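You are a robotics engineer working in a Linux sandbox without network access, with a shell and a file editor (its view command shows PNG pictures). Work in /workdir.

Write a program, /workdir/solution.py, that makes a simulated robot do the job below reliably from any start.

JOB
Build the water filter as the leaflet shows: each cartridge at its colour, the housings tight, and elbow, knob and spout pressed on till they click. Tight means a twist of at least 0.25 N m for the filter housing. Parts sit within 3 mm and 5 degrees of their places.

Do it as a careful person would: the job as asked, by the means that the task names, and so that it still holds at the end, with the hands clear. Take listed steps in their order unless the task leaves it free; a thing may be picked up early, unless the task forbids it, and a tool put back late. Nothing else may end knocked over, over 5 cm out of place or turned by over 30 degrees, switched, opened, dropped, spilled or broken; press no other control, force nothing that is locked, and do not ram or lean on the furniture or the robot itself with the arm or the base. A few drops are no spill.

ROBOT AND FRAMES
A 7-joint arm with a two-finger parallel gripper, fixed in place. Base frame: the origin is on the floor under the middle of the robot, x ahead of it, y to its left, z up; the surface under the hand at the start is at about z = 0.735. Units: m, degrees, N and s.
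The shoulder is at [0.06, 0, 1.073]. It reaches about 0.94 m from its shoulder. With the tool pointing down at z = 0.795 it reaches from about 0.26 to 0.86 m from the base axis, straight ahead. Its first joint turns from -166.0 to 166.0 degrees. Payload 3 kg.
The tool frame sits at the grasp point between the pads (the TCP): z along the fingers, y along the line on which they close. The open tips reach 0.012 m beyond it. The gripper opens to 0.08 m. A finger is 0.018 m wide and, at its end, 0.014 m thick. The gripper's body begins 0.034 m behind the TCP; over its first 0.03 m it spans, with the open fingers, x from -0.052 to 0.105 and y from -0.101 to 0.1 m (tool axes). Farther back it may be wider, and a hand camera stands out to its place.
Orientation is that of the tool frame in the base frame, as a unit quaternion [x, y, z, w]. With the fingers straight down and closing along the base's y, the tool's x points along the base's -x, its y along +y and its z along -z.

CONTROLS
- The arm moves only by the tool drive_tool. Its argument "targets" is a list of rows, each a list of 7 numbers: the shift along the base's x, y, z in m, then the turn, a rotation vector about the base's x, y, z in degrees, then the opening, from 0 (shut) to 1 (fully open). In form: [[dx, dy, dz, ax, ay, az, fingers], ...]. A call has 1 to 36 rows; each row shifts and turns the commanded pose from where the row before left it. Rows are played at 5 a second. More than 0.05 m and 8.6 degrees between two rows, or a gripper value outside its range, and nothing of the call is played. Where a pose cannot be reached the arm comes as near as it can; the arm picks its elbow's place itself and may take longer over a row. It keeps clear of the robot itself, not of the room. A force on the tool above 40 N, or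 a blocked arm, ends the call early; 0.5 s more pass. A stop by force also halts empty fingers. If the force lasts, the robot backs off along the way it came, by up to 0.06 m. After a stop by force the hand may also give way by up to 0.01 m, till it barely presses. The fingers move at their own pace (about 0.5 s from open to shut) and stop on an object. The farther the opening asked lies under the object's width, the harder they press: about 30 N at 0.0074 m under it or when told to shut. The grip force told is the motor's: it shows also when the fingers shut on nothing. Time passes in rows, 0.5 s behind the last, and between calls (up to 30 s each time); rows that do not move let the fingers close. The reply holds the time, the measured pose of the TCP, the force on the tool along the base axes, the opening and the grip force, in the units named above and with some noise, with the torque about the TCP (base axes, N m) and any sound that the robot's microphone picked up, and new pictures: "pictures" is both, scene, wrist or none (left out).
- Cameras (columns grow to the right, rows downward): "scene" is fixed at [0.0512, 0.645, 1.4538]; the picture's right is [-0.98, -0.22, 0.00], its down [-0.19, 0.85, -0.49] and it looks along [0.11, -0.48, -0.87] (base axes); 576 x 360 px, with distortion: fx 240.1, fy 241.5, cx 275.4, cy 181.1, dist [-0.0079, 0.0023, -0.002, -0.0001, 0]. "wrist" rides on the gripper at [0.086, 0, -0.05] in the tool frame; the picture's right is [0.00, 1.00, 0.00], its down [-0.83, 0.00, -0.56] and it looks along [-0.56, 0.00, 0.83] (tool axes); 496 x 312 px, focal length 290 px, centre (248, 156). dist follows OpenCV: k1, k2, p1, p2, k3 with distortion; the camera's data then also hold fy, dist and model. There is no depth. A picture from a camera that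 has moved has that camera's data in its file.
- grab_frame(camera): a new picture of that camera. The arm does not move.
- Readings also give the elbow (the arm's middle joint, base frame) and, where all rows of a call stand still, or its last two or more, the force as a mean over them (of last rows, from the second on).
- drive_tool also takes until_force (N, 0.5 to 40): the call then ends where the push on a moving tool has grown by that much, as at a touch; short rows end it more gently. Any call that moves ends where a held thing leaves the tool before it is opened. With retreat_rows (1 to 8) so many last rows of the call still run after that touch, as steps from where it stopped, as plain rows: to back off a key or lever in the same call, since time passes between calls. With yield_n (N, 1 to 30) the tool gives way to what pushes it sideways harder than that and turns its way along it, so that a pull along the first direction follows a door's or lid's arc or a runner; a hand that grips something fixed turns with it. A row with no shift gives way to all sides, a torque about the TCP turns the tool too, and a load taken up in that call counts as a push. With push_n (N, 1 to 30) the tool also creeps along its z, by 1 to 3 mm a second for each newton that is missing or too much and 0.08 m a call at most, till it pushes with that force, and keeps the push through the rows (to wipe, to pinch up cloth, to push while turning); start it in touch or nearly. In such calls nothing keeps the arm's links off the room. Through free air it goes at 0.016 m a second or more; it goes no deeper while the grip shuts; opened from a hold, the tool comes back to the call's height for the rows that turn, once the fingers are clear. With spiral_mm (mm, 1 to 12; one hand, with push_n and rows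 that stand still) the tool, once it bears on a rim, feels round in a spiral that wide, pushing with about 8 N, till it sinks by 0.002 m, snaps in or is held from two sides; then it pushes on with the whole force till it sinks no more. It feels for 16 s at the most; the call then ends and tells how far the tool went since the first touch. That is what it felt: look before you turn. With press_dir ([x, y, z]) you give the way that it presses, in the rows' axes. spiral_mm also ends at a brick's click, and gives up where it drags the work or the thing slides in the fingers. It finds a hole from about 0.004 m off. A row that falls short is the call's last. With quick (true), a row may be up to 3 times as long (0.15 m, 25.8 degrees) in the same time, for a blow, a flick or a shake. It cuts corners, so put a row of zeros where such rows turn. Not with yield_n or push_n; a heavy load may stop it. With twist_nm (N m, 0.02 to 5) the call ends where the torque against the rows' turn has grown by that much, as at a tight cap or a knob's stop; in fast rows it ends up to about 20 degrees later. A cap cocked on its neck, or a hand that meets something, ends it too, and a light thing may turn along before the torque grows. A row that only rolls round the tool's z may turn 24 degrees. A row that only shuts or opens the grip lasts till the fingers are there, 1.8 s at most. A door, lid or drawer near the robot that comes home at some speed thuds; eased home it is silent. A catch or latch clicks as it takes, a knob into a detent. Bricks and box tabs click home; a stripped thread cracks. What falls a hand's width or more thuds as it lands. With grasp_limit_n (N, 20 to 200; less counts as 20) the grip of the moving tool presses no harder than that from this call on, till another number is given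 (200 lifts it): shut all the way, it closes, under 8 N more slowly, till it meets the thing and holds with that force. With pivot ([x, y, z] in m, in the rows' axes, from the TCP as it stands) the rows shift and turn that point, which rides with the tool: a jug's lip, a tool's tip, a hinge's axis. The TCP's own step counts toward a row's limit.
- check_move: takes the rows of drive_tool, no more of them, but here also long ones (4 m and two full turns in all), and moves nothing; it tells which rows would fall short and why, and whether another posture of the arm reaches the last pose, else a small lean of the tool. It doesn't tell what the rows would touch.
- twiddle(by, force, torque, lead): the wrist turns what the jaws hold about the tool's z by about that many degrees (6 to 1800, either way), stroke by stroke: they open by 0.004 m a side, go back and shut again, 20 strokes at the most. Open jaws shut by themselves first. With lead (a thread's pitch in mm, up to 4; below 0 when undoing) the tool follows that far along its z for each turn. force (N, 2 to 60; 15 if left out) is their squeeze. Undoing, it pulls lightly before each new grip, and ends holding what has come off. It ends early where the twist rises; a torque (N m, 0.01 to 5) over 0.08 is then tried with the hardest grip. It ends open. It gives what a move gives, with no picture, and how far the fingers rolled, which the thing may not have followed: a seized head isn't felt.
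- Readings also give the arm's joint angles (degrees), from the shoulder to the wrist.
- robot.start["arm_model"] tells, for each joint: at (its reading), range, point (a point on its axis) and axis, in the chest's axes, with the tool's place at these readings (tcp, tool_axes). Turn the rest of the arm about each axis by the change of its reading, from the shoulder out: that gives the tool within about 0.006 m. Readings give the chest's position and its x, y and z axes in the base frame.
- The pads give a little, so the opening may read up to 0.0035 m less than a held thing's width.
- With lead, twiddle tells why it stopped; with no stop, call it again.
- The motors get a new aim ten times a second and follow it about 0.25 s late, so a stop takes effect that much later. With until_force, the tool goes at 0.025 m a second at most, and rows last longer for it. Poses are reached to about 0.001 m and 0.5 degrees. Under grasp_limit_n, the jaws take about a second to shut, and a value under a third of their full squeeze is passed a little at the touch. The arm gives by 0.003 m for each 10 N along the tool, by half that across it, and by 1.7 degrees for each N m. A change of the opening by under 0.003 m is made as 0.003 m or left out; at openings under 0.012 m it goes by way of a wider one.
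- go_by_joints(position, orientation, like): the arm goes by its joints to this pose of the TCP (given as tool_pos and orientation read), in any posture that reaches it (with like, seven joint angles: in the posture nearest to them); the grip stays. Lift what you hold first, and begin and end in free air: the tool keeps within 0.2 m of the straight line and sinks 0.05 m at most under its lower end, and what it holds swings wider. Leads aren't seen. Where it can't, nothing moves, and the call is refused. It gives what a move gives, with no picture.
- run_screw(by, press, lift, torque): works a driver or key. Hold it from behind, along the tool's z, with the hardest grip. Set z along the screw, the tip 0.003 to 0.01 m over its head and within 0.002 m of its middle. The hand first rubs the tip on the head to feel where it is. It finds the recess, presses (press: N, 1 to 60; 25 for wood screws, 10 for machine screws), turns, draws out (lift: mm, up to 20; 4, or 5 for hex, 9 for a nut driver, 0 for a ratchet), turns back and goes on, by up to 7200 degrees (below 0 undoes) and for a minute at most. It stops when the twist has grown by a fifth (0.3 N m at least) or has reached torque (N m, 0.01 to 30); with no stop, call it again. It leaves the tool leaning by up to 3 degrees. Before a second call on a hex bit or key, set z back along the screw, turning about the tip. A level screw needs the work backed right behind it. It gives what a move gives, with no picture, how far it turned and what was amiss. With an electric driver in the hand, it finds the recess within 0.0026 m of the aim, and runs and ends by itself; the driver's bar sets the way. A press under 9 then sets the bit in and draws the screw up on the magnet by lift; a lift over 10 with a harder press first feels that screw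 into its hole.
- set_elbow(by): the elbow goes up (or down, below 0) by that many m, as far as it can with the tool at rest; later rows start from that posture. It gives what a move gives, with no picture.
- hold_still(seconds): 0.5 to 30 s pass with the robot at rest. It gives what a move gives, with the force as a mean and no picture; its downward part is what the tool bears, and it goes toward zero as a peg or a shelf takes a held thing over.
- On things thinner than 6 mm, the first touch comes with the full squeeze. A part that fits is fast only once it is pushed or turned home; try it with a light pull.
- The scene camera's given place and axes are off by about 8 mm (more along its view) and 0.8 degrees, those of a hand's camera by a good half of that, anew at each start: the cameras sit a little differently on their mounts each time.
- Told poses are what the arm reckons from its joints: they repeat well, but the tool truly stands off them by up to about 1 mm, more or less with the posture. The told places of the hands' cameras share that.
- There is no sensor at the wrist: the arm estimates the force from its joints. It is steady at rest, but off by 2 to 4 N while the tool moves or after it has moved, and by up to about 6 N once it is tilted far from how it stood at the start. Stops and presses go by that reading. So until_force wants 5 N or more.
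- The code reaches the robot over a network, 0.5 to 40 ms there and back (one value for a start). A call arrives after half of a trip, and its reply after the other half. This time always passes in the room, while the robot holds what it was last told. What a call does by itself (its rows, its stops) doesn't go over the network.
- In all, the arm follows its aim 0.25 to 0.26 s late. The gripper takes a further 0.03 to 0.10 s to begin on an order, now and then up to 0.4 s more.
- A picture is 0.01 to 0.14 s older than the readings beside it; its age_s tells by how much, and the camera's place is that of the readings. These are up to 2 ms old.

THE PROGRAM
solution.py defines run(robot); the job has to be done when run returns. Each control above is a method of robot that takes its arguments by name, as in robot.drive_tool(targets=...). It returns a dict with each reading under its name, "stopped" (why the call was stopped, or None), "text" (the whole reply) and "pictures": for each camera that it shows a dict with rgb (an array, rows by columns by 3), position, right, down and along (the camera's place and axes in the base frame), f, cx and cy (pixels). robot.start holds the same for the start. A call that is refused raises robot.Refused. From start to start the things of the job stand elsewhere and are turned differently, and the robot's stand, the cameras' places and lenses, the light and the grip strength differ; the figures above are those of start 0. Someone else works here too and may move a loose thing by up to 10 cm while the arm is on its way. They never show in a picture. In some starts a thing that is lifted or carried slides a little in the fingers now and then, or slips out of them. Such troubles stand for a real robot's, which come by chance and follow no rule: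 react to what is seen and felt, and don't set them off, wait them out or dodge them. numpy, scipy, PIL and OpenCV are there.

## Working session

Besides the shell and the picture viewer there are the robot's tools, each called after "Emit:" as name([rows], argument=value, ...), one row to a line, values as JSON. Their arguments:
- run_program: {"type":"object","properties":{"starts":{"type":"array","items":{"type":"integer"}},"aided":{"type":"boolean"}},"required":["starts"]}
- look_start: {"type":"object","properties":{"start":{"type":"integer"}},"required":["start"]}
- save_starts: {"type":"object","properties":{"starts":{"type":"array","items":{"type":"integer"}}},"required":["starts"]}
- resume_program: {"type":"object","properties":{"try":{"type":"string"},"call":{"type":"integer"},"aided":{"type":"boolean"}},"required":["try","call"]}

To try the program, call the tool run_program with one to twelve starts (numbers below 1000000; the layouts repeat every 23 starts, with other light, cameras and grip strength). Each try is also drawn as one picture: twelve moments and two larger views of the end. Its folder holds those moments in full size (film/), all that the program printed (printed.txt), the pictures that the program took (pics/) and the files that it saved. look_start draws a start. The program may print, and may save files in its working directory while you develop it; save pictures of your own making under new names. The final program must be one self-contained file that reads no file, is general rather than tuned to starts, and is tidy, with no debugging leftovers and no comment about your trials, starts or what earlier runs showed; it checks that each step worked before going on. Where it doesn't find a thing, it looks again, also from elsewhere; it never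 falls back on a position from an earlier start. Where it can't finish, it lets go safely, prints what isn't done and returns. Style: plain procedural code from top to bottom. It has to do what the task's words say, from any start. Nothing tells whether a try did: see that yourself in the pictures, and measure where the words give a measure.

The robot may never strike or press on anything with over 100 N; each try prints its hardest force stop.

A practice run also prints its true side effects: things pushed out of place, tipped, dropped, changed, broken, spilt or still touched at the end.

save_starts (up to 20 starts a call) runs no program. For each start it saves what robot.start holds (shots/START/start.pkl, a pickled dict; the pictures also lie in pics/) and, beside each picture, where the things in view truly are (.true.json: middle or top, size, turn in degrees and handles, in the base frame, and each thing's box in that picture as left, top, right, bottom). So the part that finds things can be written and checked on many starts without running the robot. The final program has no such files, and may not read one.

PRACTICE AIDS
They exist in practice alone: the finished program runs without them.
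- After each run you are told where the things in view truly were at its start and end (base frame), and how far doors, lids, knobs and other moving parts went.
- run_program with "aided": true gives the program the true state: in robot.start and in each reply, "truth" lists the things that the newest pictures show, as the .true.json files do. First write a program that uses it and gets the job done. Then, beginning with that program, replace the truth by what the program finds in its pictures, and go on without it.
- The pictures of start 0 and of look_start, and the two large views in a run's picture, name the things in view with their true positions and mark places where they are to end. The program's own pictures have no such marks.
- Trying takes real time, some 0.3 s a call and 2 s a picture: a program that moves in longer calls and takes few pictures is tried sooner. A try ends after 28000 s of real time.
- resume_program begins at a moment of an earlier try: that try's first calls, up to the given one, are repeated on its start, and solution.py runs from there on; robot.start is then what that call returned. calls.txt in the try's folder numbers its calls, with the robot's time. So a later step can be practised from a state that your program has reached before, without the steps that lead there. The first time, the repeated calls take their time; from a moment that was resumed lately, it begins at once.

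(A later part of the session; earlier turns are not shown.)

Emit:
run_program(starts=[18,14,19,5,10,20,3,22,6,7,0,12], aided=true)

```text
start 18: the program ran to its end; ended at 3994 s after 1732 calls; force stops 1, the hardest at 43 N; side effects: filter housing2 on the floor; picture: runs/034_start18/film.png
truly, at the start (base frame, m): filter base middle [0.629, 0.465, 0.783], turned 121.0 degrees; housing seal middle [0.408, 0.476, 0.762], turned -45.0 degrees; sediment cartridge middle [0.784, 0.159, 0.796], turned 12.0 degrees; housing seal middle [0.47, 0.414, 0.762], turned -45.0 degrees; carbon cartridge middle [0.611, 0.141, 0.784], turned -61.0 degrees; housing seal middle [0.533, 0.351, 0.762], turned -45.0 degrees; mineral cartridge middle [0.716, 0.035, 0.784], turned 93.0 degrees; filter housing middle [0.3, 0.734, 0.762], turned -115.0 degrees; filter housing middle [0.385, 0.58, 0.808], turned -45.0 degrees; filter housing middle [0.297, 0.539, 0.774], turned 15.0 degrees; spout middle [0.806, 0.272, 0.845], turned -85.0 degrees; tap knob middle [0.629, 0.247, 0.756], turned -45.0 degrees; inlet elbow middle [0.603, 0.301, 0.76], turned 50.0 degrees; seal rest middle [0.47, 0.414, 0.753], turned -45.0 degrees; walnut pastry board middle [0.587, 0.431, 0.741], turned -45.0 degrees
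truly, at the end (base frame, m): filter base middle [0.629, 0.464, 0.783], turned 120.0 degrees; housing seal middle [0.584, 0.542, 0.784], turned -94.0 degrees; sediment cartridge middle [0.675, 0.387, 0.848], turned -133.0 degrees; housing seal middle [0.63, 0.465, 0.784], turned -44.0 degrees; carbon cartridge middle [0.629, 0.464, 0.848], turned -31.0 degrees; housing seal middle [0.675, 0.387, 0.784], turned -45.0 degrees; mineral cartridge middle [0.584, 0.542, 0.848], turned 135.0 degrees; filter housing middle [0.629, 0.464, 0.848], turned 40.0 degrees; filter housing middle [0.675, 0.387, 0.848], turned -85.0 degrees; spout middle [0.556, 0.603, 0.867], turned 120.0 degrees; tap knob middle [0.58, 0.031, 0.748], turned 79.0 degrees; inlet elbow middle [0.712, 0.324, 0.797], turned 120.0 degrees; seal rest middle [0.47, 0.412, 0.753], turned -45.0 degrees; walnut pastry board middle [0.587, 0.431, 0.741], turned -45.0 degrees
21  Not done: housing, knob
cpu 752 calls 1732 pictures 546 t 3994.3 MB 252 forced {'cartridge': 1, 'housing': 1, 'elbow': 2, 'knob': 2}

start 14: the program ran to its end; ended at 5050 s after 1998 calls; force stops 0; side effects: filter housing0 on the floor; picture: runs/034_start14/film.png
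truly, at the start (base frame, m): filter base middle [0.728, 0.342, 0.783], turned -45.0 degrees; housing seal middle [0.521, 0.358, 0.762], turned -45.0 degrees; sediment cartridge middle [0.956, -0.004, 0.784], turned -108.0 degrees; housing seal middle [0.583, 0.295, 0.762], turned -45.0 degrees; carbon cartridge middle [0.81, 0.098, 0.796], turned -59.0 degrees; housing seal middle [0.645, 0.233, 0.762], turned -45.0 degrees; mineral cartridge middle [0.858, -0.022, 0.796], turned -125.0 degrees; filter housing middle [0.458, 0.62, 0.769], turned 135.0 degrees; filter housing middle [0.498, 0.462, 0.808], turned -45.0 degrees; filter housing middle [0.421, 0.514, 0.773], turned 135.0 degrees; spout middle [0.919, 0.155, 0.845], turned -85.0 degrees; tap knob middle [0.742, 0.13, 0.756], turned -45.0 degrees; inlet elbow middle [0.707, 0.172, 0.763], turned -135.0 degrees; seal rest middle [0.583, 0.295, 0.753], turned -45.0 degrees; walnut pastry board middle [0.7, 0.313, 0.741], turned -45.0 degrees
truly, at the end (base frame, m): filter base middle [0.736, 0.338, 0.783], turned -45.0 degrees; housing seal middle [0.8, 0.276, 0.784], turned -108.0 degrees; sediment cartridge middle [0.749, 0.459, 0.763], turned -92.0 degrees; housing seal middle [0.672, 0.402, 0.784], turned -60.0 degrees; carbon cartridge middle [0.735, 0.338, 0.848], turned -35.0 degrees; housing seal middle [0.736, 0.339, 0.784], turned -76.0 degrees; mineral cartridge middle [0.799, 0.275, 0.848], turned -114.0 degrees; filter housing middle [0.672, 0.402, 0.848], turned -111.0 degrees; filter housing middle [0.683, 0.545, 0.775], turned 58.0 degrees; spout middle [0.854, 0.122, 0.756], turned 78.0 degrees; tap knob middle [0.829, 0.209, 0.791], turned -105.0 degrees; inlet elbow middle [0.588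, 0.026, 0.751], turned -173.0 degrees; seal rest middle [0.577, 0.291, 0.753], turned -42.0 degrees; walnut pastry board middle [0.7, 0.313, 0.741], turned -45.0 degrees
22  Not done: sediment, housing, housing, elbow, spout
cpu 1567 calls 1998 pictures 645 t 5050.3 MB 264 forced {'cartridge': 1, 'housing': 1, 'elbow': 1, 'knob': 2, 'spout': 1}

start 19: the program ran to its end; ended at 2845 s after 1255 calls; force stops 0; side effects: none; picture: runs/034_start19/film.png
truly, at the start (base frame, m): filter base middle [0.721, 0.424, 0.783], turned -45.0 degrees; housing seal middle [0.514, 0.44, 0.762], turned -45.0 degrees; sediment cartridge middle [0.955, 0.115, 0.784], turned 109.0 degrees; housing seal middle [0.576, 0.378, 0.762], turned -45.0 degrees; carbon cartridge middle [0.829, 0.177, 0.796], turned 115.0 degrees; housing seal middle [0.639, 0.316, 0.762], turned -45.0 degrees; mineral cartridge middle [0.815, -0.049, 0.752], turned -44.0 degrees; filter housing middle [0.451, 0.728, 0.768], turned 135.0 degrees; filter housing middle [0.52, 0.553, 0.774], turned 20.0 degrees; filter housing middle [0.382, 0.495, 0.774], turned -135.0 degrees; spout middle [0.912, 0.237, 0.845], turned -85.0 degrees; tap knob middle [0.735, 0.212, 0.756], turned -45.0 degrees; inlet elbow middle [0.701, 0.255, 0.763], turned -135.0 degrees; seal rest middle [0.576, 0.378, 0.753], turned -45.0 degrees
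truly, at the end (base frame, m): filter base middle [0.721, 0.424, 0.783], turned -45.0 degrees; housing seal middle [0.785, 0.36, 0.784], turned -1.0 degrees; sediment cartridge middle [0.658, 0.488, 0.848], turned -48.0 degrees; housing seal middle [0.657, 0.487, 0.784], turned -46.0 degrees; carbon cartridge middle [0.721, 0.424, 0.848], turned 122.0 degrees; housing seal middle [0.721, 0.423, 0.784], turned -39.0 degrees; mineral cartridge middle [0.785, 0.36, 0.848], turned 67.0 degrees; filter housing middle [0.785, 0.36, 0.848], turned -127.0 degrees; filter housing middle [0.657, 0.488, 0.848], turned 123.0 degrees; filter housing middle [0.721, 0.424, 0.848], turned -111.0 degrees; spout middle [0.803, 0.257, 0.769], turned -87.0 degrees; tap knob middle [0.813, 0.294, 0.791], turned -91.0 degrees; inlet elbow middle [0.606, 0.539, 0.797], turned -45.0 degrees; seal rest middle [0.574, 0.38, 0.753], turned -45.0 degrees
18  Not done: spout
cpu 338 calls 1255 pictures 401 t 2844.6 MB 256 forced {'cartridge': 1, 'housing': 1, 'elbow': 2, 'knob': 1, 'spout': 1}

start 5: the program ran to its end; ended at 4204 s after 1887 calls; force stops 0; side effects: none; picture: runs/034_start5/film.png
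truly, at the start (base frame, m): filter base middle [0.651, 0.424, 0.783], turned -45.0 degrees; housing seal middle [0.443, 0.441, 0.762], turned -45.0 degrees; sediment cartridge middle [0.853, 0.126, 0.796], turned 138.0 degrees; housing seal middle [0.506, 0.378, 0.762], turned -45.0 degrees; carbon cartridge middle [0.681, 0.108, 0.796], turned -115.0 degrees; housing seal middle [0.568, 0.316, 0.762], turned -45.0 degrees; mineral cartridge middle [0.824, 0.044, 0.784], turned -85.0 degrees; filter housing middle [0.494, 0.658, 0.774], turned 100.0 degrees; filter housing middle [0.421, 0.545, 0.808], turned -45.0 degrees; filter housing middle [0.28, 0.517, 0.773], turned -112.0 degrees; spout middle [0.841, 0.237, 0.845], turned -85.0 degrees; tap knob middle [0.682, 0.216, 0.756], turned 148.0 degrees; inlet elbow middle [0.656, 0.271, 0.76], turned 54.0 degrees
truly, at the end (base frame, m): filter base middle [0.65, 0.423, 0.783], turned -45.0 degrees; housing seal middle [0.714, 0.359, 0.784], turned -4.0 degrees; sediment cartridge middle [0.587, 0.487, 0.848], turned -164.0 degrees; housing seal middle [0.587, 0.487, 0.784], turned -49.0 degrees; carbon cartridge middle [0.65, 0.424, 0.848], turned -89.0 degrees; mineral cartridge middle [0.714, 0.361, 0.848], turned -69.0 degrees; filter housing middle [0.714, 0.36, 0.848], turned -157.0 degrees; filter housing middle [0.587, 0.487, 0.848], turned 91.0 degrees; filter housing middle [0.65, 0.423, 0.848], turned 150.0 degrees; spout middle [0.796, 0.243, 0.756], turned -140.0 degrees; tap knob middle [0.588, 0.022, 0.744], turned 137.0 degrees; inlet elbow middle [0.626, 0.203, 0.762], turned -132.0 degrees
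21  Not done: elbow, knob, spout
cpu 623 calls 1887 pictures 595 t 4204.0 MB 258 forced {'housing': 1, 'elbow': 2, 'knob': 2, 'spout': 1}

start 10: the program ran to its end; ended at 2123 s after 879 calls; force stops 0; side effects: none; picture: runs/034_start10/film.png
truly, at the start (base frame, m): filter base middle [0.573, 0.482, 0.783], turned -44.0 degrees; housing seal middle [0.373, 0.511, 0.762], turned -45.0 degrees; sediment cartridge middle [0.862, 0.162, 0.751], turned 44.0 degrees; housing seal middle [0.435, 0.449, 0.762], turned -45.0 degrees; carbon cartridge middle [0.541, 0.151, 0.751], turned 135.0 degrees; housing seal middle [0.497, 0.387, 0.762], turned -45.0 degrees; mineral cartridge middle [0.714, 0.175, 0.796], turned 26.0 degrees; filter housing middle [0.277, 0.748, 0.769], turned 135.0 degrees; filter housing middle [0.35, 0.616, 0.808], turned -45.0 degrees; filter housing middle [0.236, 0.644, 0.774], turned 135.0 degrees; spout middle [0.77, 0.308, 0.845], turned -85.0 degrees; tap knob middle [0.594, 0.283, 0.756], turned -45.0 degrees; inlet elbow middle [0.564, 0.329, 0.76], turned 69.0 degrees
truly, at the end (base frame, m): filter base middle [0.573, 0.481, 0.783], turned -44.0 degrees; sediment cartridge middle [0.508, 0.543, 0.848], turned 150.0 degrees; carbon cartridge middle [0.573, 0.48, 0.848], turned -149.0 degrees; housing seal middle [0.572, 0.48, 0.784], turned -50.0 degrees; mineral cartridge middle [0.638, 0.418, 0.848], turned 46.0 degrees; filter housing middle [0.573, 0.481, 0.848], turned 38.0 degrees; filter housing middle [0.508, 0.543, 0.848], turned -61.0 degrees; filter housing middle [0.638, 0.418, 0.848], turned -30.0 degrees; spout middle [0.681, 0.367, 0.867], turned -44.0 degrees; tap knob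 middle [0.667, 0.353, 0.791], turned -91.0 degrees; inlet elbow middle [0.456, 0.594, 0.797], turned -44.0 degrees
8  The water filter is built.
cpu 309 calls 879 pictures 250 t 2123.1 MB 241 forced {'elbow': 2, 'knob': 1}

start 20: the program ran to its end; ended at 5082 s after 2228 calls; force stops 0; side effects: filter carbon on the floor; picture: runs/034_start20/film.png
truly, at the start (base frame, m): filter base middle [0.685, 0.373, 0.783], turned -46.0 degrees; housing seal middle [0.478, 0.392, 0.762], turned -46.0 degrees; sediment cartridge middle [0.944, 0.057, 0.784], turned 106.0 degrees; housing seal middle [0.539, 0.329, 0.762], turned -46.0 degrees; carbon cartridge middle [0.719, 0.053, 0.796], turned 66.0 degrees; housing seal middle [0.601, 0.266, 0.762], turned -46.0 degrees; mineral cartridge middle [0.804, 0.073, 0.796], turned -88.0 degrees; filter housing middle [0.464, 0.624, 0.773], turned 162.0 degrees; filter housing middle [0.501, 0.543, 0.774], turned -29.0 degrees; filter housing middle [0.347, 0.481, 0.774], turned 107.0 degrees; spout middle [0.873, 0.185, 0.845], turned -86.0 degrees; tap knob middle [0.708, 0.155, 0.756], turned -11.0 degrees; inlet elbow middle [0.676, 0.235, 0.76], turned 5.0 degrees; seal rest middle [0.539, 0.329, 0.753], turned -46.0 degrees
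truly, at the end (base frame, m): filter base middle [0.685, 0.375, 0.783], turned -46.0 degrees; housing seal middle [0.624, 0.44, 0.784], turned -52.0 degrees; sediment cartridge middle [0.623, 0.439, 0.848], turned -170.0 degrees; housing seal middle [0.749, 0.311, 0.784], turned -76.0 degrees; carbon cartridge middle [-0.283, -1.255, 0.017], turned 134.0 degrees; housing seal middle [0.686, 0.375, 0.784], turned -69.0 degrees; mineral cartridge middle [0.748, 0.31, 0.848], turned -78.0 degrees; filter housing middle [0.685, 0.375, 0.848], turned 145.0 degrees; filter housing middle [0.623, 0.44, 0.848], turned -45.0 degrees; filter housing middle [0.748, 0.311, 0.848], turned 21.0 degrees; spout middle [0.77, 0.125, 0.756], turned -160.0 degrees; tap knob middle [0.563, 0.029, 0.744], turned -139.0 degrees; inlet elbow middle [0.572, 0.492, 0.797], turned -47.0 degrees
42  Not done: carbon, knob, spout
cpu 697 calls 2228 pictures 695 t 5081.9 MB 255 forced {'seal': 1, 'cartridge': 1, 'housing': 1, 'elbow': 2, 'knob': 2, 'spout': 1}

start 3: the program ran to its end; ended at 3893 s after 1764 calls; force stops 0; side effects: none; picture: runs/034_start3/film.png
truly, at the start (base frame, m): filter base middle [0.701, -0.117, 0.783], turned -91.0 degrees; housing seal middle [0.57, 0.044, 0.762], turned -91.0 degrees; sediment cartridge middle [0.634, -0.526, 0.784], turned 36.0 degrees; housing seal middle [0.568, -0.044, 0.762], turned -91.0 degrees; carbon cartridge middle [0.544, -0.366, 0.796], turned 71.0 degrees; housing seal middle [0.566, -0.132, 0.762], turned -91.0 degrees; mineral cartridge middle [0.535, -0.417, 0.796], turned 94.0 degrees; filter housing middle [0.782, 0.199, 0.774], turned 145.0 degrees; filter housing middle [0.698, 0.153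, 0.774], turned 169.0 degrees; filter housing middle [0.548, 0.18, 0.774], turned -53.0 degrees; spout middle [0.698, -0.384, 0.845], turned -131.0 degrees; tap knob middle [0.587, -0.269, 0.756], turned 5.0 degrees; inlet elbow middle [0.564, -0.219, 0.763], turned 179.0 degrees; seal rest middle [0.568, -0.044, 0.753], turned -91.0 degrees; walnut pastry board middle [0.661, -0.116, 0.741], turned -91.0 degrees
truly, at the end (base frame, m): 
19  Not done: knob, spout
cpu 629 calls 1764 pictures 512 t 3892.9 MB 245 forced {'cartridge': 1, 'housing': 1, 'elbow': 2, 'knob': 2, 'spout': 1}

start 22: the program ran to its end; ended at 2961 s after 1202 calls; force stops 0; side effects: none; picture: runs/034_start22/film.png
truly, at the start (base frame, m): filter base middle [0.617, 0.447, 0.783], turned -56.0 degrees; housing seal middle [0.408, 0.476, 0.762], turned -45.0 degrees; sediment cartridge middle [0.859, 0.082, 0.752], turned -142.0 degrees; housing seal middle [0.47, 0.414, 0.762], turned -45.0 degrees; carbon cartridge middle [0.628, 0.123, 0.784], turned -73.0 degrees; housing seal middle [0.533, 0.351, 0.762], turned -45.0 degrees; mineral cartridge middle [0.793, 0.063, 0.784], turned 18.0 degrees; filter housing middle [0.414, 0.696, 0.774], turned 13.0 degrees; filter housing middle [0.429, 0.6, 0.774], turned 53.0 degrees; filter housing middle [0.28, 0.527, 0.773], turned -135.0 degrees; spout middle [0.806, 0.272, 0.845], turned -85.0 degrees; tap knob middle [0.644, 0.226, 0.756], turned -53.0 degrees; inlet elbow middle [0.594, 0.29, 0.763], turned -135.0 degrees; seal rest middle [0.47, 0.414, 0.753], turned -45.0 degrees; walnut pastry board middle [0.587, 0.431, 0.741], turned -45.0 degrees
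truly, at the end (base frame, m): filter base middle [0.617, 0.447, 0.783], turned -56.0 degrees; housing seal middle [0.668, 0.372, 0.784], turned -86.0 degrees; sediment cartridge middle [0.568, 0.522, 0.848], turned -163.0 degrees; carbon cartridge middle [0.618, 0.447, 0.848], turned -46.0 degrees; housing seal middle [0.618, 0.446, 0.784], turned -50.0 degrees; mineral cartridge middle [0.668, 0.372, 0.848], turned 48.0 degrees; filter housing middle [0.617, 0.447, 0.848], turned -84.0 degrees; filter housing middle [0.567, 0.522, 0.848], turned -2.0 degrees; filter housing middle [0.668, 0.372, 0.848], turned 93.0 degrees; spout middle [0.767, 0.401, 0.756], turned 102.0 degrees; tap knob middle [0.683, 0.302, 0.791], turned -100.0 degrees; inlet elbow middle [0.527, 0.582, 0.797], turned -56.0 degrees; seal rest middle [0.472, 0.415, 0.753], turned -44.0 degrees; walnut pastry board middle [0.587, 0.431, 0.741], turned -45.0 degrees
19  Not done: spout
cpu 383 calls 1202 pictures 373 t 2961.2 MB 259 forced {'cartridge': 1, 'housing': 1, 'elbow': 2, 'knob': 1, 'spout': 1}

start 6: the program ran to its end; ended at 1942 s after 825 calls; force stops 0; side effects: none; picture: runs/034_start6/film.png
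truly, at the start (base frame, m): filter base middle [0.651, 0.495, 0.783], turned -45.0 degrees; housing seal middle [0.443, 0.511, 0.762], turned -45.0 degrees; sediment cartridge middle [0.893, 0.187, 0.784], turned 166.0 degrees; housing seal middle [0.506, 0.449, 0.762], turned -45.0 degrees; carbon cartridge middle [0.689, 0.176, 0.796], turned 40.0 degrees; housing seal middle [0.568, 0.387, 0.762], turned -45.0 degrees; mineral cartridge middle [0.812, 0.121, 0.784], turned 23.0 degrees; filter housing middle [0.518, 0.746, 0.774], turned 32.0 degrees; filter housing middle [0.421, 0.616, 0.808], turned -45.0 degrees; filter housing middle [0.329, 0.596, 0.774], turned 4.0 degrees; spout middle [0.841, 0.308, 0.845], turned -85.0 degrees; tap knob middle [0.669, 0.269, 0.756], turned 156.0 degrees; inlet elbow middle [0.63, 0.326, 0.763], turned -135.0 degrees
truly, at the end (base frame, m): filter base middle [0.65, 0.495, 0.783], turned -45.0 degrees; housing seal middle [0.713, 0.431, 0.784], turned -88.0 degrees; sediment cartridge middle [0.587, 0.559, 0.848], turned -120.0 degrees; housing seal middle [0.586, 0.559, 0.784], turned -39.0 degrees; carbon cartridge middle [0.65, 0.495, 0.848], turned 61.0 degrees; housing seal middle [0.65, 0.495, 0.784], turned -55.0 degrees; mineral cartridge middle [0.713, 0.431, 0.848], turned 46.0 degrees; filter housing middle [0.713, 0.431, 0.848], turned 69.0 degrees; filter housing middle [0.587, 0.559, 0.848], turned 60.0 degrees; filter housing middle [0.65, 0.495, 0.848], turned -155.0 degrees; spout middle [0.755, 0.378, 0.867], turned -45.0 degrees; tap knob middle [0.741, 0.364, 0.791], turned 154.0 degrees; inlet elbow middle [0.535, 0.61, 0.797], turned -46.0 degrees
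11  The water filter is built.
cpu 226 calls 825 pictures 230 t 1942.1 MB 242 forced {'seal': 1, 'housing': 1, 'elbow': 1, 'knob': 2}

start 7: the program ran to its end; ended at 2428 s after 1024 calls; force stops 0; side effects: none; picture: runs/034_start7/film.png
truly, at the start (base frame, m): filter base middle [0.641, 0.499, 0.783], turned -46.0 degrees; housing seal middle [0.408, 0.476, 0.762], turned -45.0 degrees; sediment cartridge middle [0.821, 0.18, 0.796], turned -116.0 degrees; housing seal middle [0.47, 0.414, 0.762], turned -45.0 degrees; carbon cartridge middle [0.635, 0.165, 0.796], turned -165.0 degrees; housing seal middle [0.532, 0.351, 0.762], turned -45.0 degrees; mineral cartridge middle [0.803, 0.088, 0.784], turned 100.0 degrees; filter housing middle [0.486, 0.703, 0.774], turned 5.0 degrees; filter housing middle [0.378, 0.572, 0.774], turned 55.0 degrees; filter housing middle [0.279, 0.613, 0.773], turned 135.0 degrees; spout middle [0.806, 0.273, 0.845], turned -85.0 degrees; tap knob middle [0.63, 0.233, 0.756], turned -134.0 degrees; inlet elbow middle [0.594, 0.29, 0.763], turned -135.0 degrees
truly, at the end (base frame, m): filter base middle [0.644, 0.499, 0.783], turned -45.0 degrees; sediment cartridge middle [0.581, 0.563, 0.848], turned -138.0 degrees; carbon cartridge middle [0.644, 0.499, 0.848], turned 62.0 degrees; mineral cartridge middle [0.707, 0.435, 0.848], turned 117.0 degrees; filter housing middle [0.707, 0.435, 0.848], turned -79.0 degrees; filter housing middle [0.581, 0.563, 0.848], turned 67.0 degrees; filter housing middle [0.644, 0.499, 0.848], turned 68.0 degrees; spout middle [0.943, 0.197, 0.757], turned -73.0 degrees; tap knob middle [0.735, 0.368, 0.791], turned -161.0 degrees; inlet elbow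 middle [0.53, 0.614, 0.797], turned -46.0 degrees
truly, parts that move: mill crank turns from 0 (shut) to 360 (open) degrees: 0 at the start, 0 to 0 on the way, 0 at the end
20  Not done: spout
cpu 271 calls 1024 pictures 304 t 2427.8 MB 255 forced {'seal': 1, 'cartridge': 1, 'housing': 1, 'knob': 2, 'spout': 1}

start 0: the program ran to its end; ended at 4110 s after 1657 calls; force stops 0; side effects: filter housing0 on the floor; picture: runs/034_start0/film.png
truly, at the start (base frame, m): filter base middle [0.651, 0.495, 0.783], turned -45.0 degrees; housing seal middle [0.443, 0.511, 0.762], turned -45.0 degrees; sediment cartridge middle [0.898, 0.206, 0.784], turned -104.0 degrees; housing seal middle [0.506, 0.449, 0.762], turned -45.0 degrees; carbon cartridge middle [0.741, 0.231, 0.796], turned 53.0 degrees; housing seal middle [0.568, 0.387, 0.762], turned -45.0 degrees; mineral cartridge middle [0.697, 0.049, 0.751], turned 136.0 degrees; filter housing middle [0.479, 0.777, 0.774], turned 58.0 degrees; filter housing middle [0.421, 0.616, 0.808], turned -45.0 degrees; filter housing middle [0.343, 0.657, 0.774], turned -146.0 degrees; spout middle [0.841, 0.308, 0.845], turned -85.0 degrees; tap knob middle [0.694, 0.3, 0.756], turned 148.0 degrees; inlet elbow middle [0.63, 0.326, 0.763], turned -135.0 degrees; seal rest middle [0.506, 0.449, 0.753], turned -45.0 degrees
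truly, at the end (base frame, m): filter base middle [0.65, 0.494, 0.783], turned -45.0 degrees; housing seal middle [0.713, 0.43, 0.784], turned -74.0 degrees; sediment cartridge middle [0.94, 0.174, 0.752], turned -135.0 degrees; housing seal middle [0.588, 0.558, 0.784], turned -44.0 degrees; carbon cartridge middle [0.651, 0.495, 0.848], turned 74.0 degrees; housing seal middle [0.651, 0.495, 0.784], turned -59.0 degrees; mineral cartridge middle [0.714, 0.43, 0.848], turned -52.0 degrees; filter housing middle [0.587, 0.559, 0.848], turned 81.0 degrees; filter housing middle [0.65, 0.494, 0.848], turned -115.0 degrees; spout middle [0.693, 0.117, 0.748], turned -135.0 degrees; tap knob middle [0.741, 0.364, 0.791], turned -106.0 degrees; inlet elbow middle [0.537, 0.611, 0.797], turned -46.0 degrees; seal rest middle [0.507, 0.448, 0.753], turned -45.0 degrees
49  Not done: sediment, housing, spout
cpu 492 calls 1657 pictures 575 t 4109.9 MB 255 forced {'cartridge': 1, 'housing': 1, 'knob': 2, 'spout': 1}

start 12: the program ran to its end; ended at 3009 s after 1250 calls; force stops 0; side effects: none; picture: runs/034_start12/film.png
truly, at the start (base frame, m): filter base middle [0.615, 0.459, 0.783], turned -45.0 degrees; housing seal middle [0.408, 0.476, 0.762], turned -45.0 degrees; sediment cartridge middle [0.792, 0.184, 0.796], turned -45.0 degrees; housing seal middle [0.47, 0.414, 0.762], turned -45.0 degrees; carbon cartridge middle [0.706, 0.185, 0.796], turned 77.0 degrees; housing seal middle [0.533, 0.351, 0.762], turned -45.0 degrees; mineral cartridge middle [0.827, 0.111, 0.784], turned -24.0 degrees; filter housing middle [0.412, 0.708, 0.774], turned 111.0 degrees; filter housing middle [0.373, 0.615, 0.774], turned -73.0 degrees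; filter housing middle [0.261, 0.586, 0.774], turned -120.0 degrees; spout middle [0.806, 0.272, 0.845], turned -85.0 degrees; tap knob middle [0.666, 0.235, 0.756], turned 98.0 degrees; inlet elbow middle [0.594, 0.29, 0.763], turned -135.0 degrees; seal rest middle [0.47, 0.414, 0.753], turned -45.0 degrees; walnut pastry board middle [0.587, 0.431, 0.741], turned -45.0 degrees
truly, at the end (base frame, m): filter base middle [0.615, 0.459, 0.783], turned -45.0 degrees; housing seal middle [0.679, 0.396, 0.784], turned -52.0 degrees; sediment cartridge middle [0.552, 0.523, 0.848], turned -60.0 degrees; carbon cartridge middle [0.615, 0.459, 0.848], turned 135.0 degrees; housing seal middle [0.615, 0.46, 0.784], turned -52.0 degrees; mineral cartridge middle [0.679, 0.395, 0.848], turned 27.0 degrees; filter housing middle [0.679, 0.396, 0.848], turned 165.0 degrees; filter housing middle [0.552, 0.523, 0.848], turned -140.0 degrees; filter housing middle [0.615, 0.459, 0.848], turned 59.0 degrees; spout middle [0.794, 0.298, 0.756], turned -143.0 degrees; tap knob middle [0.7, 0.315, 0.795], turned 108.0 degrees; inlet elbow middle [0.5, 0.574, 0.797], turned -45.0 degrees; seal rest middle [0.466, 0.407, 0.753], turned -45.0 degrees; walnut pastry board middle [0.587, 0.431, 0.741], turned -45.0 degrees
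23  Not done: knob, spout
cpu 333 calls 1250 pictures 417 t 3009.4 MB 249 forced {'cartridge': 1, 'housing': 1, 'elbow': 2, 'knob': 2, 'spout': 1}
```

```bash
cd /workdir && ls && wc -l src/*.py && cat build.sh && cat src/10_frames.py src/20_parts.py src/30_arm.py
```

```text
__pycache__
a.txt
b.txt
ba.py
build.sh
crops.py
dbg2.py
dbg3.py
dbg4.py
dbg5.py
dbg_plan.py
e1.py
ed.py
exp_common.py
geo.py
geo1.py
geo2.py
he.npy
lay.py
lib0.py
mont.py
off.py
ortho.py
pics
rj.py
rl.py
runs
see.py
seelog.py
shots
showtruth.py
solution.py
src
src_bak1
src_bak2
src_bak3
src_bak4
src_bak5
src_bak6
start0
t1.py
t10.py
t11.py
t2.py
t3.py
t3b.py
t4.py
t5.py
t6.py
t7.py
t8.py
t9.py
t_cal.py
t_cmd.py
t_find.py
t_grip.py
t_held.py
t_plan.py
t_shape.py
t_stub.py
v
    78 src/10_frames.py
    95 src/20_parts.py
   120 src/30_arm.py
   154 src/40_motion.py
   199 src/50_pictures.py
   232 src/60_finding.py
   180 src/65_looking.py
   251 src/70_planning.py
   182 src/80_handling.py
   249 src/85_fitting.py
   106 src/90_run.py
    94 src/dev.py
    45 src/exp_seal.py
    31 src/exp_survey.py
  2016 total
#!/bin/bash
cd /workdir
case $1 in
 final) cat src/[0-9]*.py | grep -v '# DEBUG' > solution.py;;
 dev) cat src/[0-9]*.py src/dev.py > solution.py;;
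 drops) (cat src/[0-9]*.py src/dev.py; echo "DROPS = $2") > solution.py;;
 resume) (cat src/[0-9]*.py src/dev.py; echo "RESUME = ('/workdir/runs/$2', $3); DROPS = ${4:-dict()}") > solution.py;;
 *) cat "$@" src/dev.py > solution.py;;
esac
python3 -m py_compile solution.py
"""Builds the water filter: seals, cartridges, housings, elbow, knob and spout, in that order.

Lengths are in millimetres and angles in degrees. A pose is a 4 x 4 matrix in the robot's base
frame; a part's own frame sits in the middle of its foot, with z along its axis.
"""
from functools import partial

import cv2
import numpy as np
from scipy.ndimage import maximum_filter1d
from scipy.spatial.transform import Rotation

# ---------------------------------------------------------------------------- poses

UP = np.array([0.0, 0.0, 1.0])
DOWN = np.diag([-1.0, 1.0, -1.0, 1.0])


def unit(v):
    return v / (np.linalg.norm(v, axis=-1, keepdims=True) + 1e-12)


def wrap(angle):
    return (angle + 180) % 360 - 180


def shift(x=0.0, y=0.0, z=0.0):
    offset = np.stack(np.broadcast_arrays(x, y, z), -1)
    pose = np.tile(np.eye(4), offset.shape[:-1] + (1, 1))
    pose[..., :3, 3] = offset
    return pose


def turn(x=0.0, y=0.0, z=0.0):
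    vector = np.stack(np.broadcast_arrays(x, y, z), -1).astype(float)
    pose = np.tile(np.eye(4), vector.shape[:-1] + (1, 1))
    matrices = Rotation.from_rotvec(vector.reshape(-1, 3), degrees=True).as_matrix()
    pose[..., :3, :3] = matrices.reshape(vector.shape[:-1] + (3, 3))
    return pose


def inverse(pose):
    return np.linalg.inv(pose)


def carry(pose, points):
    """Points given in the frame of a pose (or of many poses), in the frame outside it."""
    points = np.asarray(points, float)
    if points.ndim == 1:
        return pose[..., :3, :3] @ points + pose[..., :3, 3]
    return points @ np.swapaxes(pose[..., :3, :3], -1, -2) + pose[..., None, :3, 3]


def heading(vector):
    return np.degrees(np.arctan2(vector[..., 1], vector[..., 0]))


def angle_between(a, b):
    return np.degrees(np.arccos(np.clip(np.sum(unit(a) * unit(b), -1), -1, 1)))


def step_between(a, b):
    """Shift and rotation vector, along the base's axes, that lead from one pose to another."""
    rotation = Rotation.from_matrix(b[:3, :3] @ a[:3, :3].T)
    return b[:3, 3] - a[:3, 3], rotation.as_rotvec(degrees=True)


def grid(*axes):
    return [values.ravel() for values in np.meshgrid(*axes, indexing='ij')]


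def in_batches(function, rows, size):
    """A function's results for many rows, worked out a few at a time to spare memory."""
    return np.concatenate([function(rows[first:first + size]) for first in range(0, len(rows), size)])


SPINS = turn(z=np.arange(0, 360, 7.5))

# ---------------------------------------------------------------------------- the things

TABLE = 735.0
BOARD = 747.0
SLAB = 34.0
BOSS_TOP = 52.0
BOSSES = (-90.0, 0.0, 90.0)
NOZZLE = (0, -70, 111)


def tube(start, end, radius, colour, bore=0.0, edges='sides foot top'):
    """A cylinder; edges names those of its outlines that show well in a picture."""
    start, end = np.array(start, float), np.array(end, float)
    swing = unit(np.cross(UP, end - start)) * angle_between(UP, end - start)
    return {'pose': shift(*(start + end) / 2) @ turn(*swing), 'half': (radius, np.linalg.norm(end - start) / 2),
            'bore': bore, 'colour': colour, 'edges': edges}


def post(x, y, low, high, radius, colour, **details):
    return tube((x, y, low), (x, y, high), radius, colour, **details)


def block(middle, half, colour, rounding=0.0):
    return {'pose': shift(*middle), 'half': half, 'rounding': rounding, 'colour': colour, 'edges': 'outline'}


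def spout_shape():
    arc = [(0, -35 + 35 * np.cos(a), 130 + 35 * np.sin(a)) for a in np.radians(np.arange(0, 180, 20))]
    line = [(0, 0, 38)] + arc + [(0, -70, 130), NOZZLE]
    return [post(0, 0, 0, 30, 12.5, 'chrome', edges='sides foot')] + [
        dict(tube(a, b, 5, 'chrome', edges='sides'), padding=13) for a, b in zip(line, line[1:])]


SHAPES = {
    'board': [block((0, 0, -6), (360, 165, 6), 'walnut')],
    'leaflet': [dict(block((0, 0, 0), (225, 6, 156), 'print'), pose=shift(0, 255, 120) @ turn(x=-30))],
    'base': [block((0, 0, 17), (185, 50, 17), 'white', rounding=5),
             post(-157, 0, SLAB, 46.5, 6.1, 'blue'),
             post(157, -27, SLAB, 44, 3.7, 'brass'),
             post(157, 24, SLAB, 50, 5, 'chrome', edges=''),
             *[post(x, 0, SLAB, BOSS_TOP, 21, 'white', edges='') for x in BOSSES],
             *[post(x, 0, BOSS_TOP, 72, 5.7, 'white', edges='') for x in BOSSES]],
    'rest': [block((0, 0, 6), (125, 16, 6), 'white')],
    'stand': [block((0, 0, 6), (45, 45, 6), 'pine'), post(0, 0, 12, 31, 4, 'pine', edges='')],
    'seal': [post(0, 0, 0.3, 5.7, 28.3, 'black', bore=22.6, edges='foot top bore')],
    'sediment': [post(0, 0, 0, 97.5, 17.3, 'white', bore=7.5, edges='sides foot top bore')],
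    'carbon': [post(0, 0, 0, 97.5, 17.3, 'black', bore=7.5)],
    'mineral': [post(0, 0, 0, 97.5, 17.3, 'orange', bore=7.5, edges='sides foot top bore')],
    'housing': [post(0, 0, 0, 19.3, 28.8, 'blue', bore=23),
                post(0, 0, 19.3, 112, 26.8, 'clear', edges='sides'),
                post(0, 0, 112, 121, 22, 'clear', edges='')],
    'elbow': [post(0, 0, 0.4, 31.2, 12.9, 'grey'),
              tube((-20.2, 0, 23.6), (-12, 0, 23.6), 6.5, 'grey', edges='sides'),
              tube((-23.9, 0, 23.6), (-20.2, 0, 23.6), 7, 'blue')],
    'knob': [post(0, 0, 0.6, 16.1, 13.5, 'blue')],
    'spout': spout_shape(),
}
CHANNEL = [block((0, 0, 2), (125, 12, 2), 'white')] + [block((0, y, 6), (125, 3, 6), 'white') for y in (-15, 15)]
TABLE_TOP = block((700, 0, TABLE - 100), (3000, 3000, 100), 'pine')
CARTRIDGES = ('sediment', 'carbon', 'mineral')
LENGTHS = {'seal': 6, 'housing': 121, 'elbow': 31, 'knob': 19, 'spout': 170, **dict.fromkeys(CARTRIDGES, 97.5)}
CORE_HEIGHTS = {'base': 30, 'rest': 6, 'stand': 10, 'housing': 28, 'knob': 10, 'elbow': 13, 'spout': 9, 'seal': 3}


def new_thing(kind, pose=np.eye(4)):
    return {'kind': kind, 'shape': SHAPES[kind], 'pose': pose, 'score': 0.0,
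            'misses': [], 'doubts': [], 'failures': 0, 'fast': False}


def solids_of(things):
    return [dict(piece, pose=thing['pose'] @ piece['pose']) for thing in things for piece in thing['shape']]


def things_but(job, *left_out):
    return [thing for thing in job['things'] if all(thing is not other for other in left_out)]


def middle_of(thing):
    return carry(thing['pose'], UP * LENGTHS.get(thing['kind'], SLAB) / 2)


def heights_of(part):
    """Heights of the lowest and the highest point of a part."""
    spans = [piece['pose'][2, 3] + np.array([-1, 1]) * np.dot(piece['half'], (np.hypot(*piece['pose'][2, :2]), abs(piece['pose'][2, 2])))
             for piece in solids_of([part])]
    return np.min(spans), np.max(spans)


def obstacles(job, *left_out):
    """The solids to keep clear of; thin pipes are padded, lest they slip between the points that stand for the hand."""
    things = things_but(job, job['held'], *left_out)
    solids = solids_of([dict(thing, shape=CHANNEL) if thing['kind'] == 'rest' else thing for thing in things])
    return [TABLE_TOP] + [dict(solid, half=np.add(solid['half'], solid.get('padding', 0))) for solid in solids]


# ---------------------------------------------------------------------------- the arm

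SHOULDER = np.array([60.0, 0.0, 1073.0])
UPPER_ARM, FOREARM, WRIST_OFFSET, TOOL_LENGTH = 326.6, 392.8, 88.0, 207.0
CAMERA_PITCH = 55.75
CAMERA_MOUNT = shift(86, 0, -50) @ turn(y=CAMERA_PITCH - 90) @ turn(z=90)


def posture(tools):
    """Wrist, elbow, spare reach and the three wrist angles of the arm with its elbow up."""
    along = tools[..., :3, 2]
    flange = tools[..., :3, 3] - TOOL_LENGTH * along
    wrist = flange
    for _ in range(5):
        line = wrist - SHOULDER
        length = np.linalg.norm(line, axis=-1, keepdims=True)
        line = line / length
        above = unit(UP - line[..., 2:] * line)
        dip = np.arccos(np.clip((length ** 2 + FOREARM ** 2 - UPPER_ARM ** 2) / (2 * length * FOREARM), -1, 1))
        elbow = wrist - FOREARM * (np.cos(dip) * line - np.sin(dip) * above)
        dip = np.maximum(dip, 0.1) + np.radians(12.1)
        forward = np.cos(dip) * line - np.sin(dip) * above
        side = unit(forward - np.sum(forward * along, -1, keepdims=True) * along)
        wrist = flange - WRIST_OFFSET * side
    under = -np.sin(dip) * line - np.cos(dip) * above
    roll = np.degrees(np.arctan2(np.sum(tools[..., :3, 1] * side, -1), -np.sum(tools[..., :3, 0] * side, -1)))
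    return {'wrist': wrist, 'elbow': elbow,
            'spare': UPPER_ARM + FOREARM - np.linalg.norm(wrist - SHOULDER, axis=-1),
            'swing': angle_between(along - np.sum(along * forward, -1, keepdims=True) * forward, under),
            'bend': angle_between(forward, along),
            'roll': wrap(roll + 45) - 45}


def strain(tools):
    """Zero for an easy posture, rising to one at the limits of the arm and above one beyond them."""
    arm = posture(tools)
    straight = np.maximum(20 - arm['bend'], 0)
    limits = [(45 - arm['spare']) / 43, (arm['spare'] - 370) / 60, (arm['swing'] - 60 + 4 * straight) / 45,
              (45 - arm['bend'] - 0.8 * straight) / 29, (arm['bend'] - 125) / 25, (np.abs(arm['roll'] + 45) - 100) / 57]
    return np.maximum(np.max(limits, 0), 0)


def polar(tool):
    """A tool pose as bearing, radius, height, yaw and the two parts of its tilt."""
    offset = tool[:3, 3] - SHOULDER
    bearing = heading(offset)
    local = turn(z=-bearing) @ tool @ DOWN
    tilt = unit(np.cross(UP, local[:3, 2])) * angle_between(UP, local[:3, 2])
    yaw = heading((turn(*-tilt) @ local)[:3, 0])
    roll = posture(tool)['roll']
    return np.array([bearing, np.hypot(*offset[:2]), tool[2, 3], wrap(yaw + roll) - roll, tilt[0], tilt[1]])


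def from_polar(values):
    bearing, radius, height, yaw, tilt_x, tilt_y = np.asarray(values).T
    return shift(SHOULDER[0]) @ turn(z=bearing) @ shift(radius, 0, height) @ turn(tilt_x, tilt_y) @ turn(z=yaw) @ DOWN


def drawn_in(values):
    """Tool poses for rows of polar values, drawn towards the robot where the arm is too short."""
    values = np.array(values)
    for _ in range(4):
        values[:, 1] -= np.maximum(4 - posture(from_polar(values))['spare'], 0)
    return from_polar(values)


def box_points(xs, ys, zs):
    """Points on the faces of a box, given the values to sample along each axis."""
    points = np.stack(grid(xs, ys, zs), 1)
    return points[((points == points.min(0)) | (points == points.max(0))).any(1)]


def finger_points(opening):
    outline = [(0, 12), (7, 12), (14, 12), (0, 3), (15, 3), (0, -8), (17, -8), (21, -20), (27, -33)]
    return np.array([(x, side * (opening / 2 + y), z) for x in (-9, -3, 3, 9) for side in (-1, 1) for y, z in outline])


def body_points():
    across = np.linspace(-102, 102, 17)
    palm = [(x, y, z) for x, z in ((0, -34), (11, -34), (-11, -34), (21, -35), (-21, -35)) for y in across]
    shell = box_points((-1, 0, 1), across[::2], (-50, -68, -86, -105))
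    shell[:, 0] *= 23 + 9 * (1 - np.abs(shell[:, 1]) / 102)
    plug = box_points((-52, -38), (-19, -6, 6, 19), (-45, -62, -80, -100))
    camera = [(x, y, z) for x, z in ((45, -56), (58, -60), (72, -62), (86, -57), (99, -50), (104, -58), (110, -66),
                                     (100, -80), (88, -95)) for y in (-16, -5, 5, 16)]
    angle, depth = grid(np.radians(np.arange(0, 360, 30)), (-125, -150, -180, -215, -250))
    flange = np.stack([58 * np.cos(angle), 58 * np.sin(angle), depth], 1)
    return np.vstack([palm, shell, plug, camera, flange])


BODY_POINTS = body_points()


def gaps(points, solids):
    """Distance from each point to the nearest solid, negative inside one."""
    flat = points.reshape(-1, 3).astype(np.float32)
    nearest = np.full(len(flat), 1000.0, np.float32)
    for solid in solids:
        pose, half = solid['pose'], solid['half']
        local = np.abs((flat - pose[:3, 3].astype(np.float32)) @ pose[:3, :3].astype(np.float32))
        if len(half) == 2:
            out = [np.hypot(local[:, 0], local[:, 1]) - half[0], local[:, 2] - half[1]]
        else:
            out = [local[:, k] - half[k] for k in range(3)]
        distance = np.sqrt(sum(np.maximum(v, 0) ** 2 for v in out)) + np.minimum(np.maximum.reduce(out), 0)
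        np.minimum(nearest, distance, out=nearest, casting='unsafe')
    return nearest.reshape(points.shape[:-1])


def clearance(tools, solids, points):
    """For each tool pose, the least gap that the given points of the hand and the arm leave to the solids."""
    arm = posture(tools)
    links = arm['wrist'][:, None] + np.linspace(0, 1, 6)[:, None] * (arm['elbow'] - arm['wrist'])[:, None]
    middle = tools[:, :3, 3].mean(0)
    spread = np.linalg.norm(tools[:, :3, 3] - middle, axis=1).max() + 320
    near = [solid for solid in solids if gaps(middle, [solid]) < spread]
    hand = in_batches(lambda some: gaps(carry(some, points), near).min(1), tools, 200)
    return np.minimum(hand, gaps(links, solids).min(1) - 75)
```

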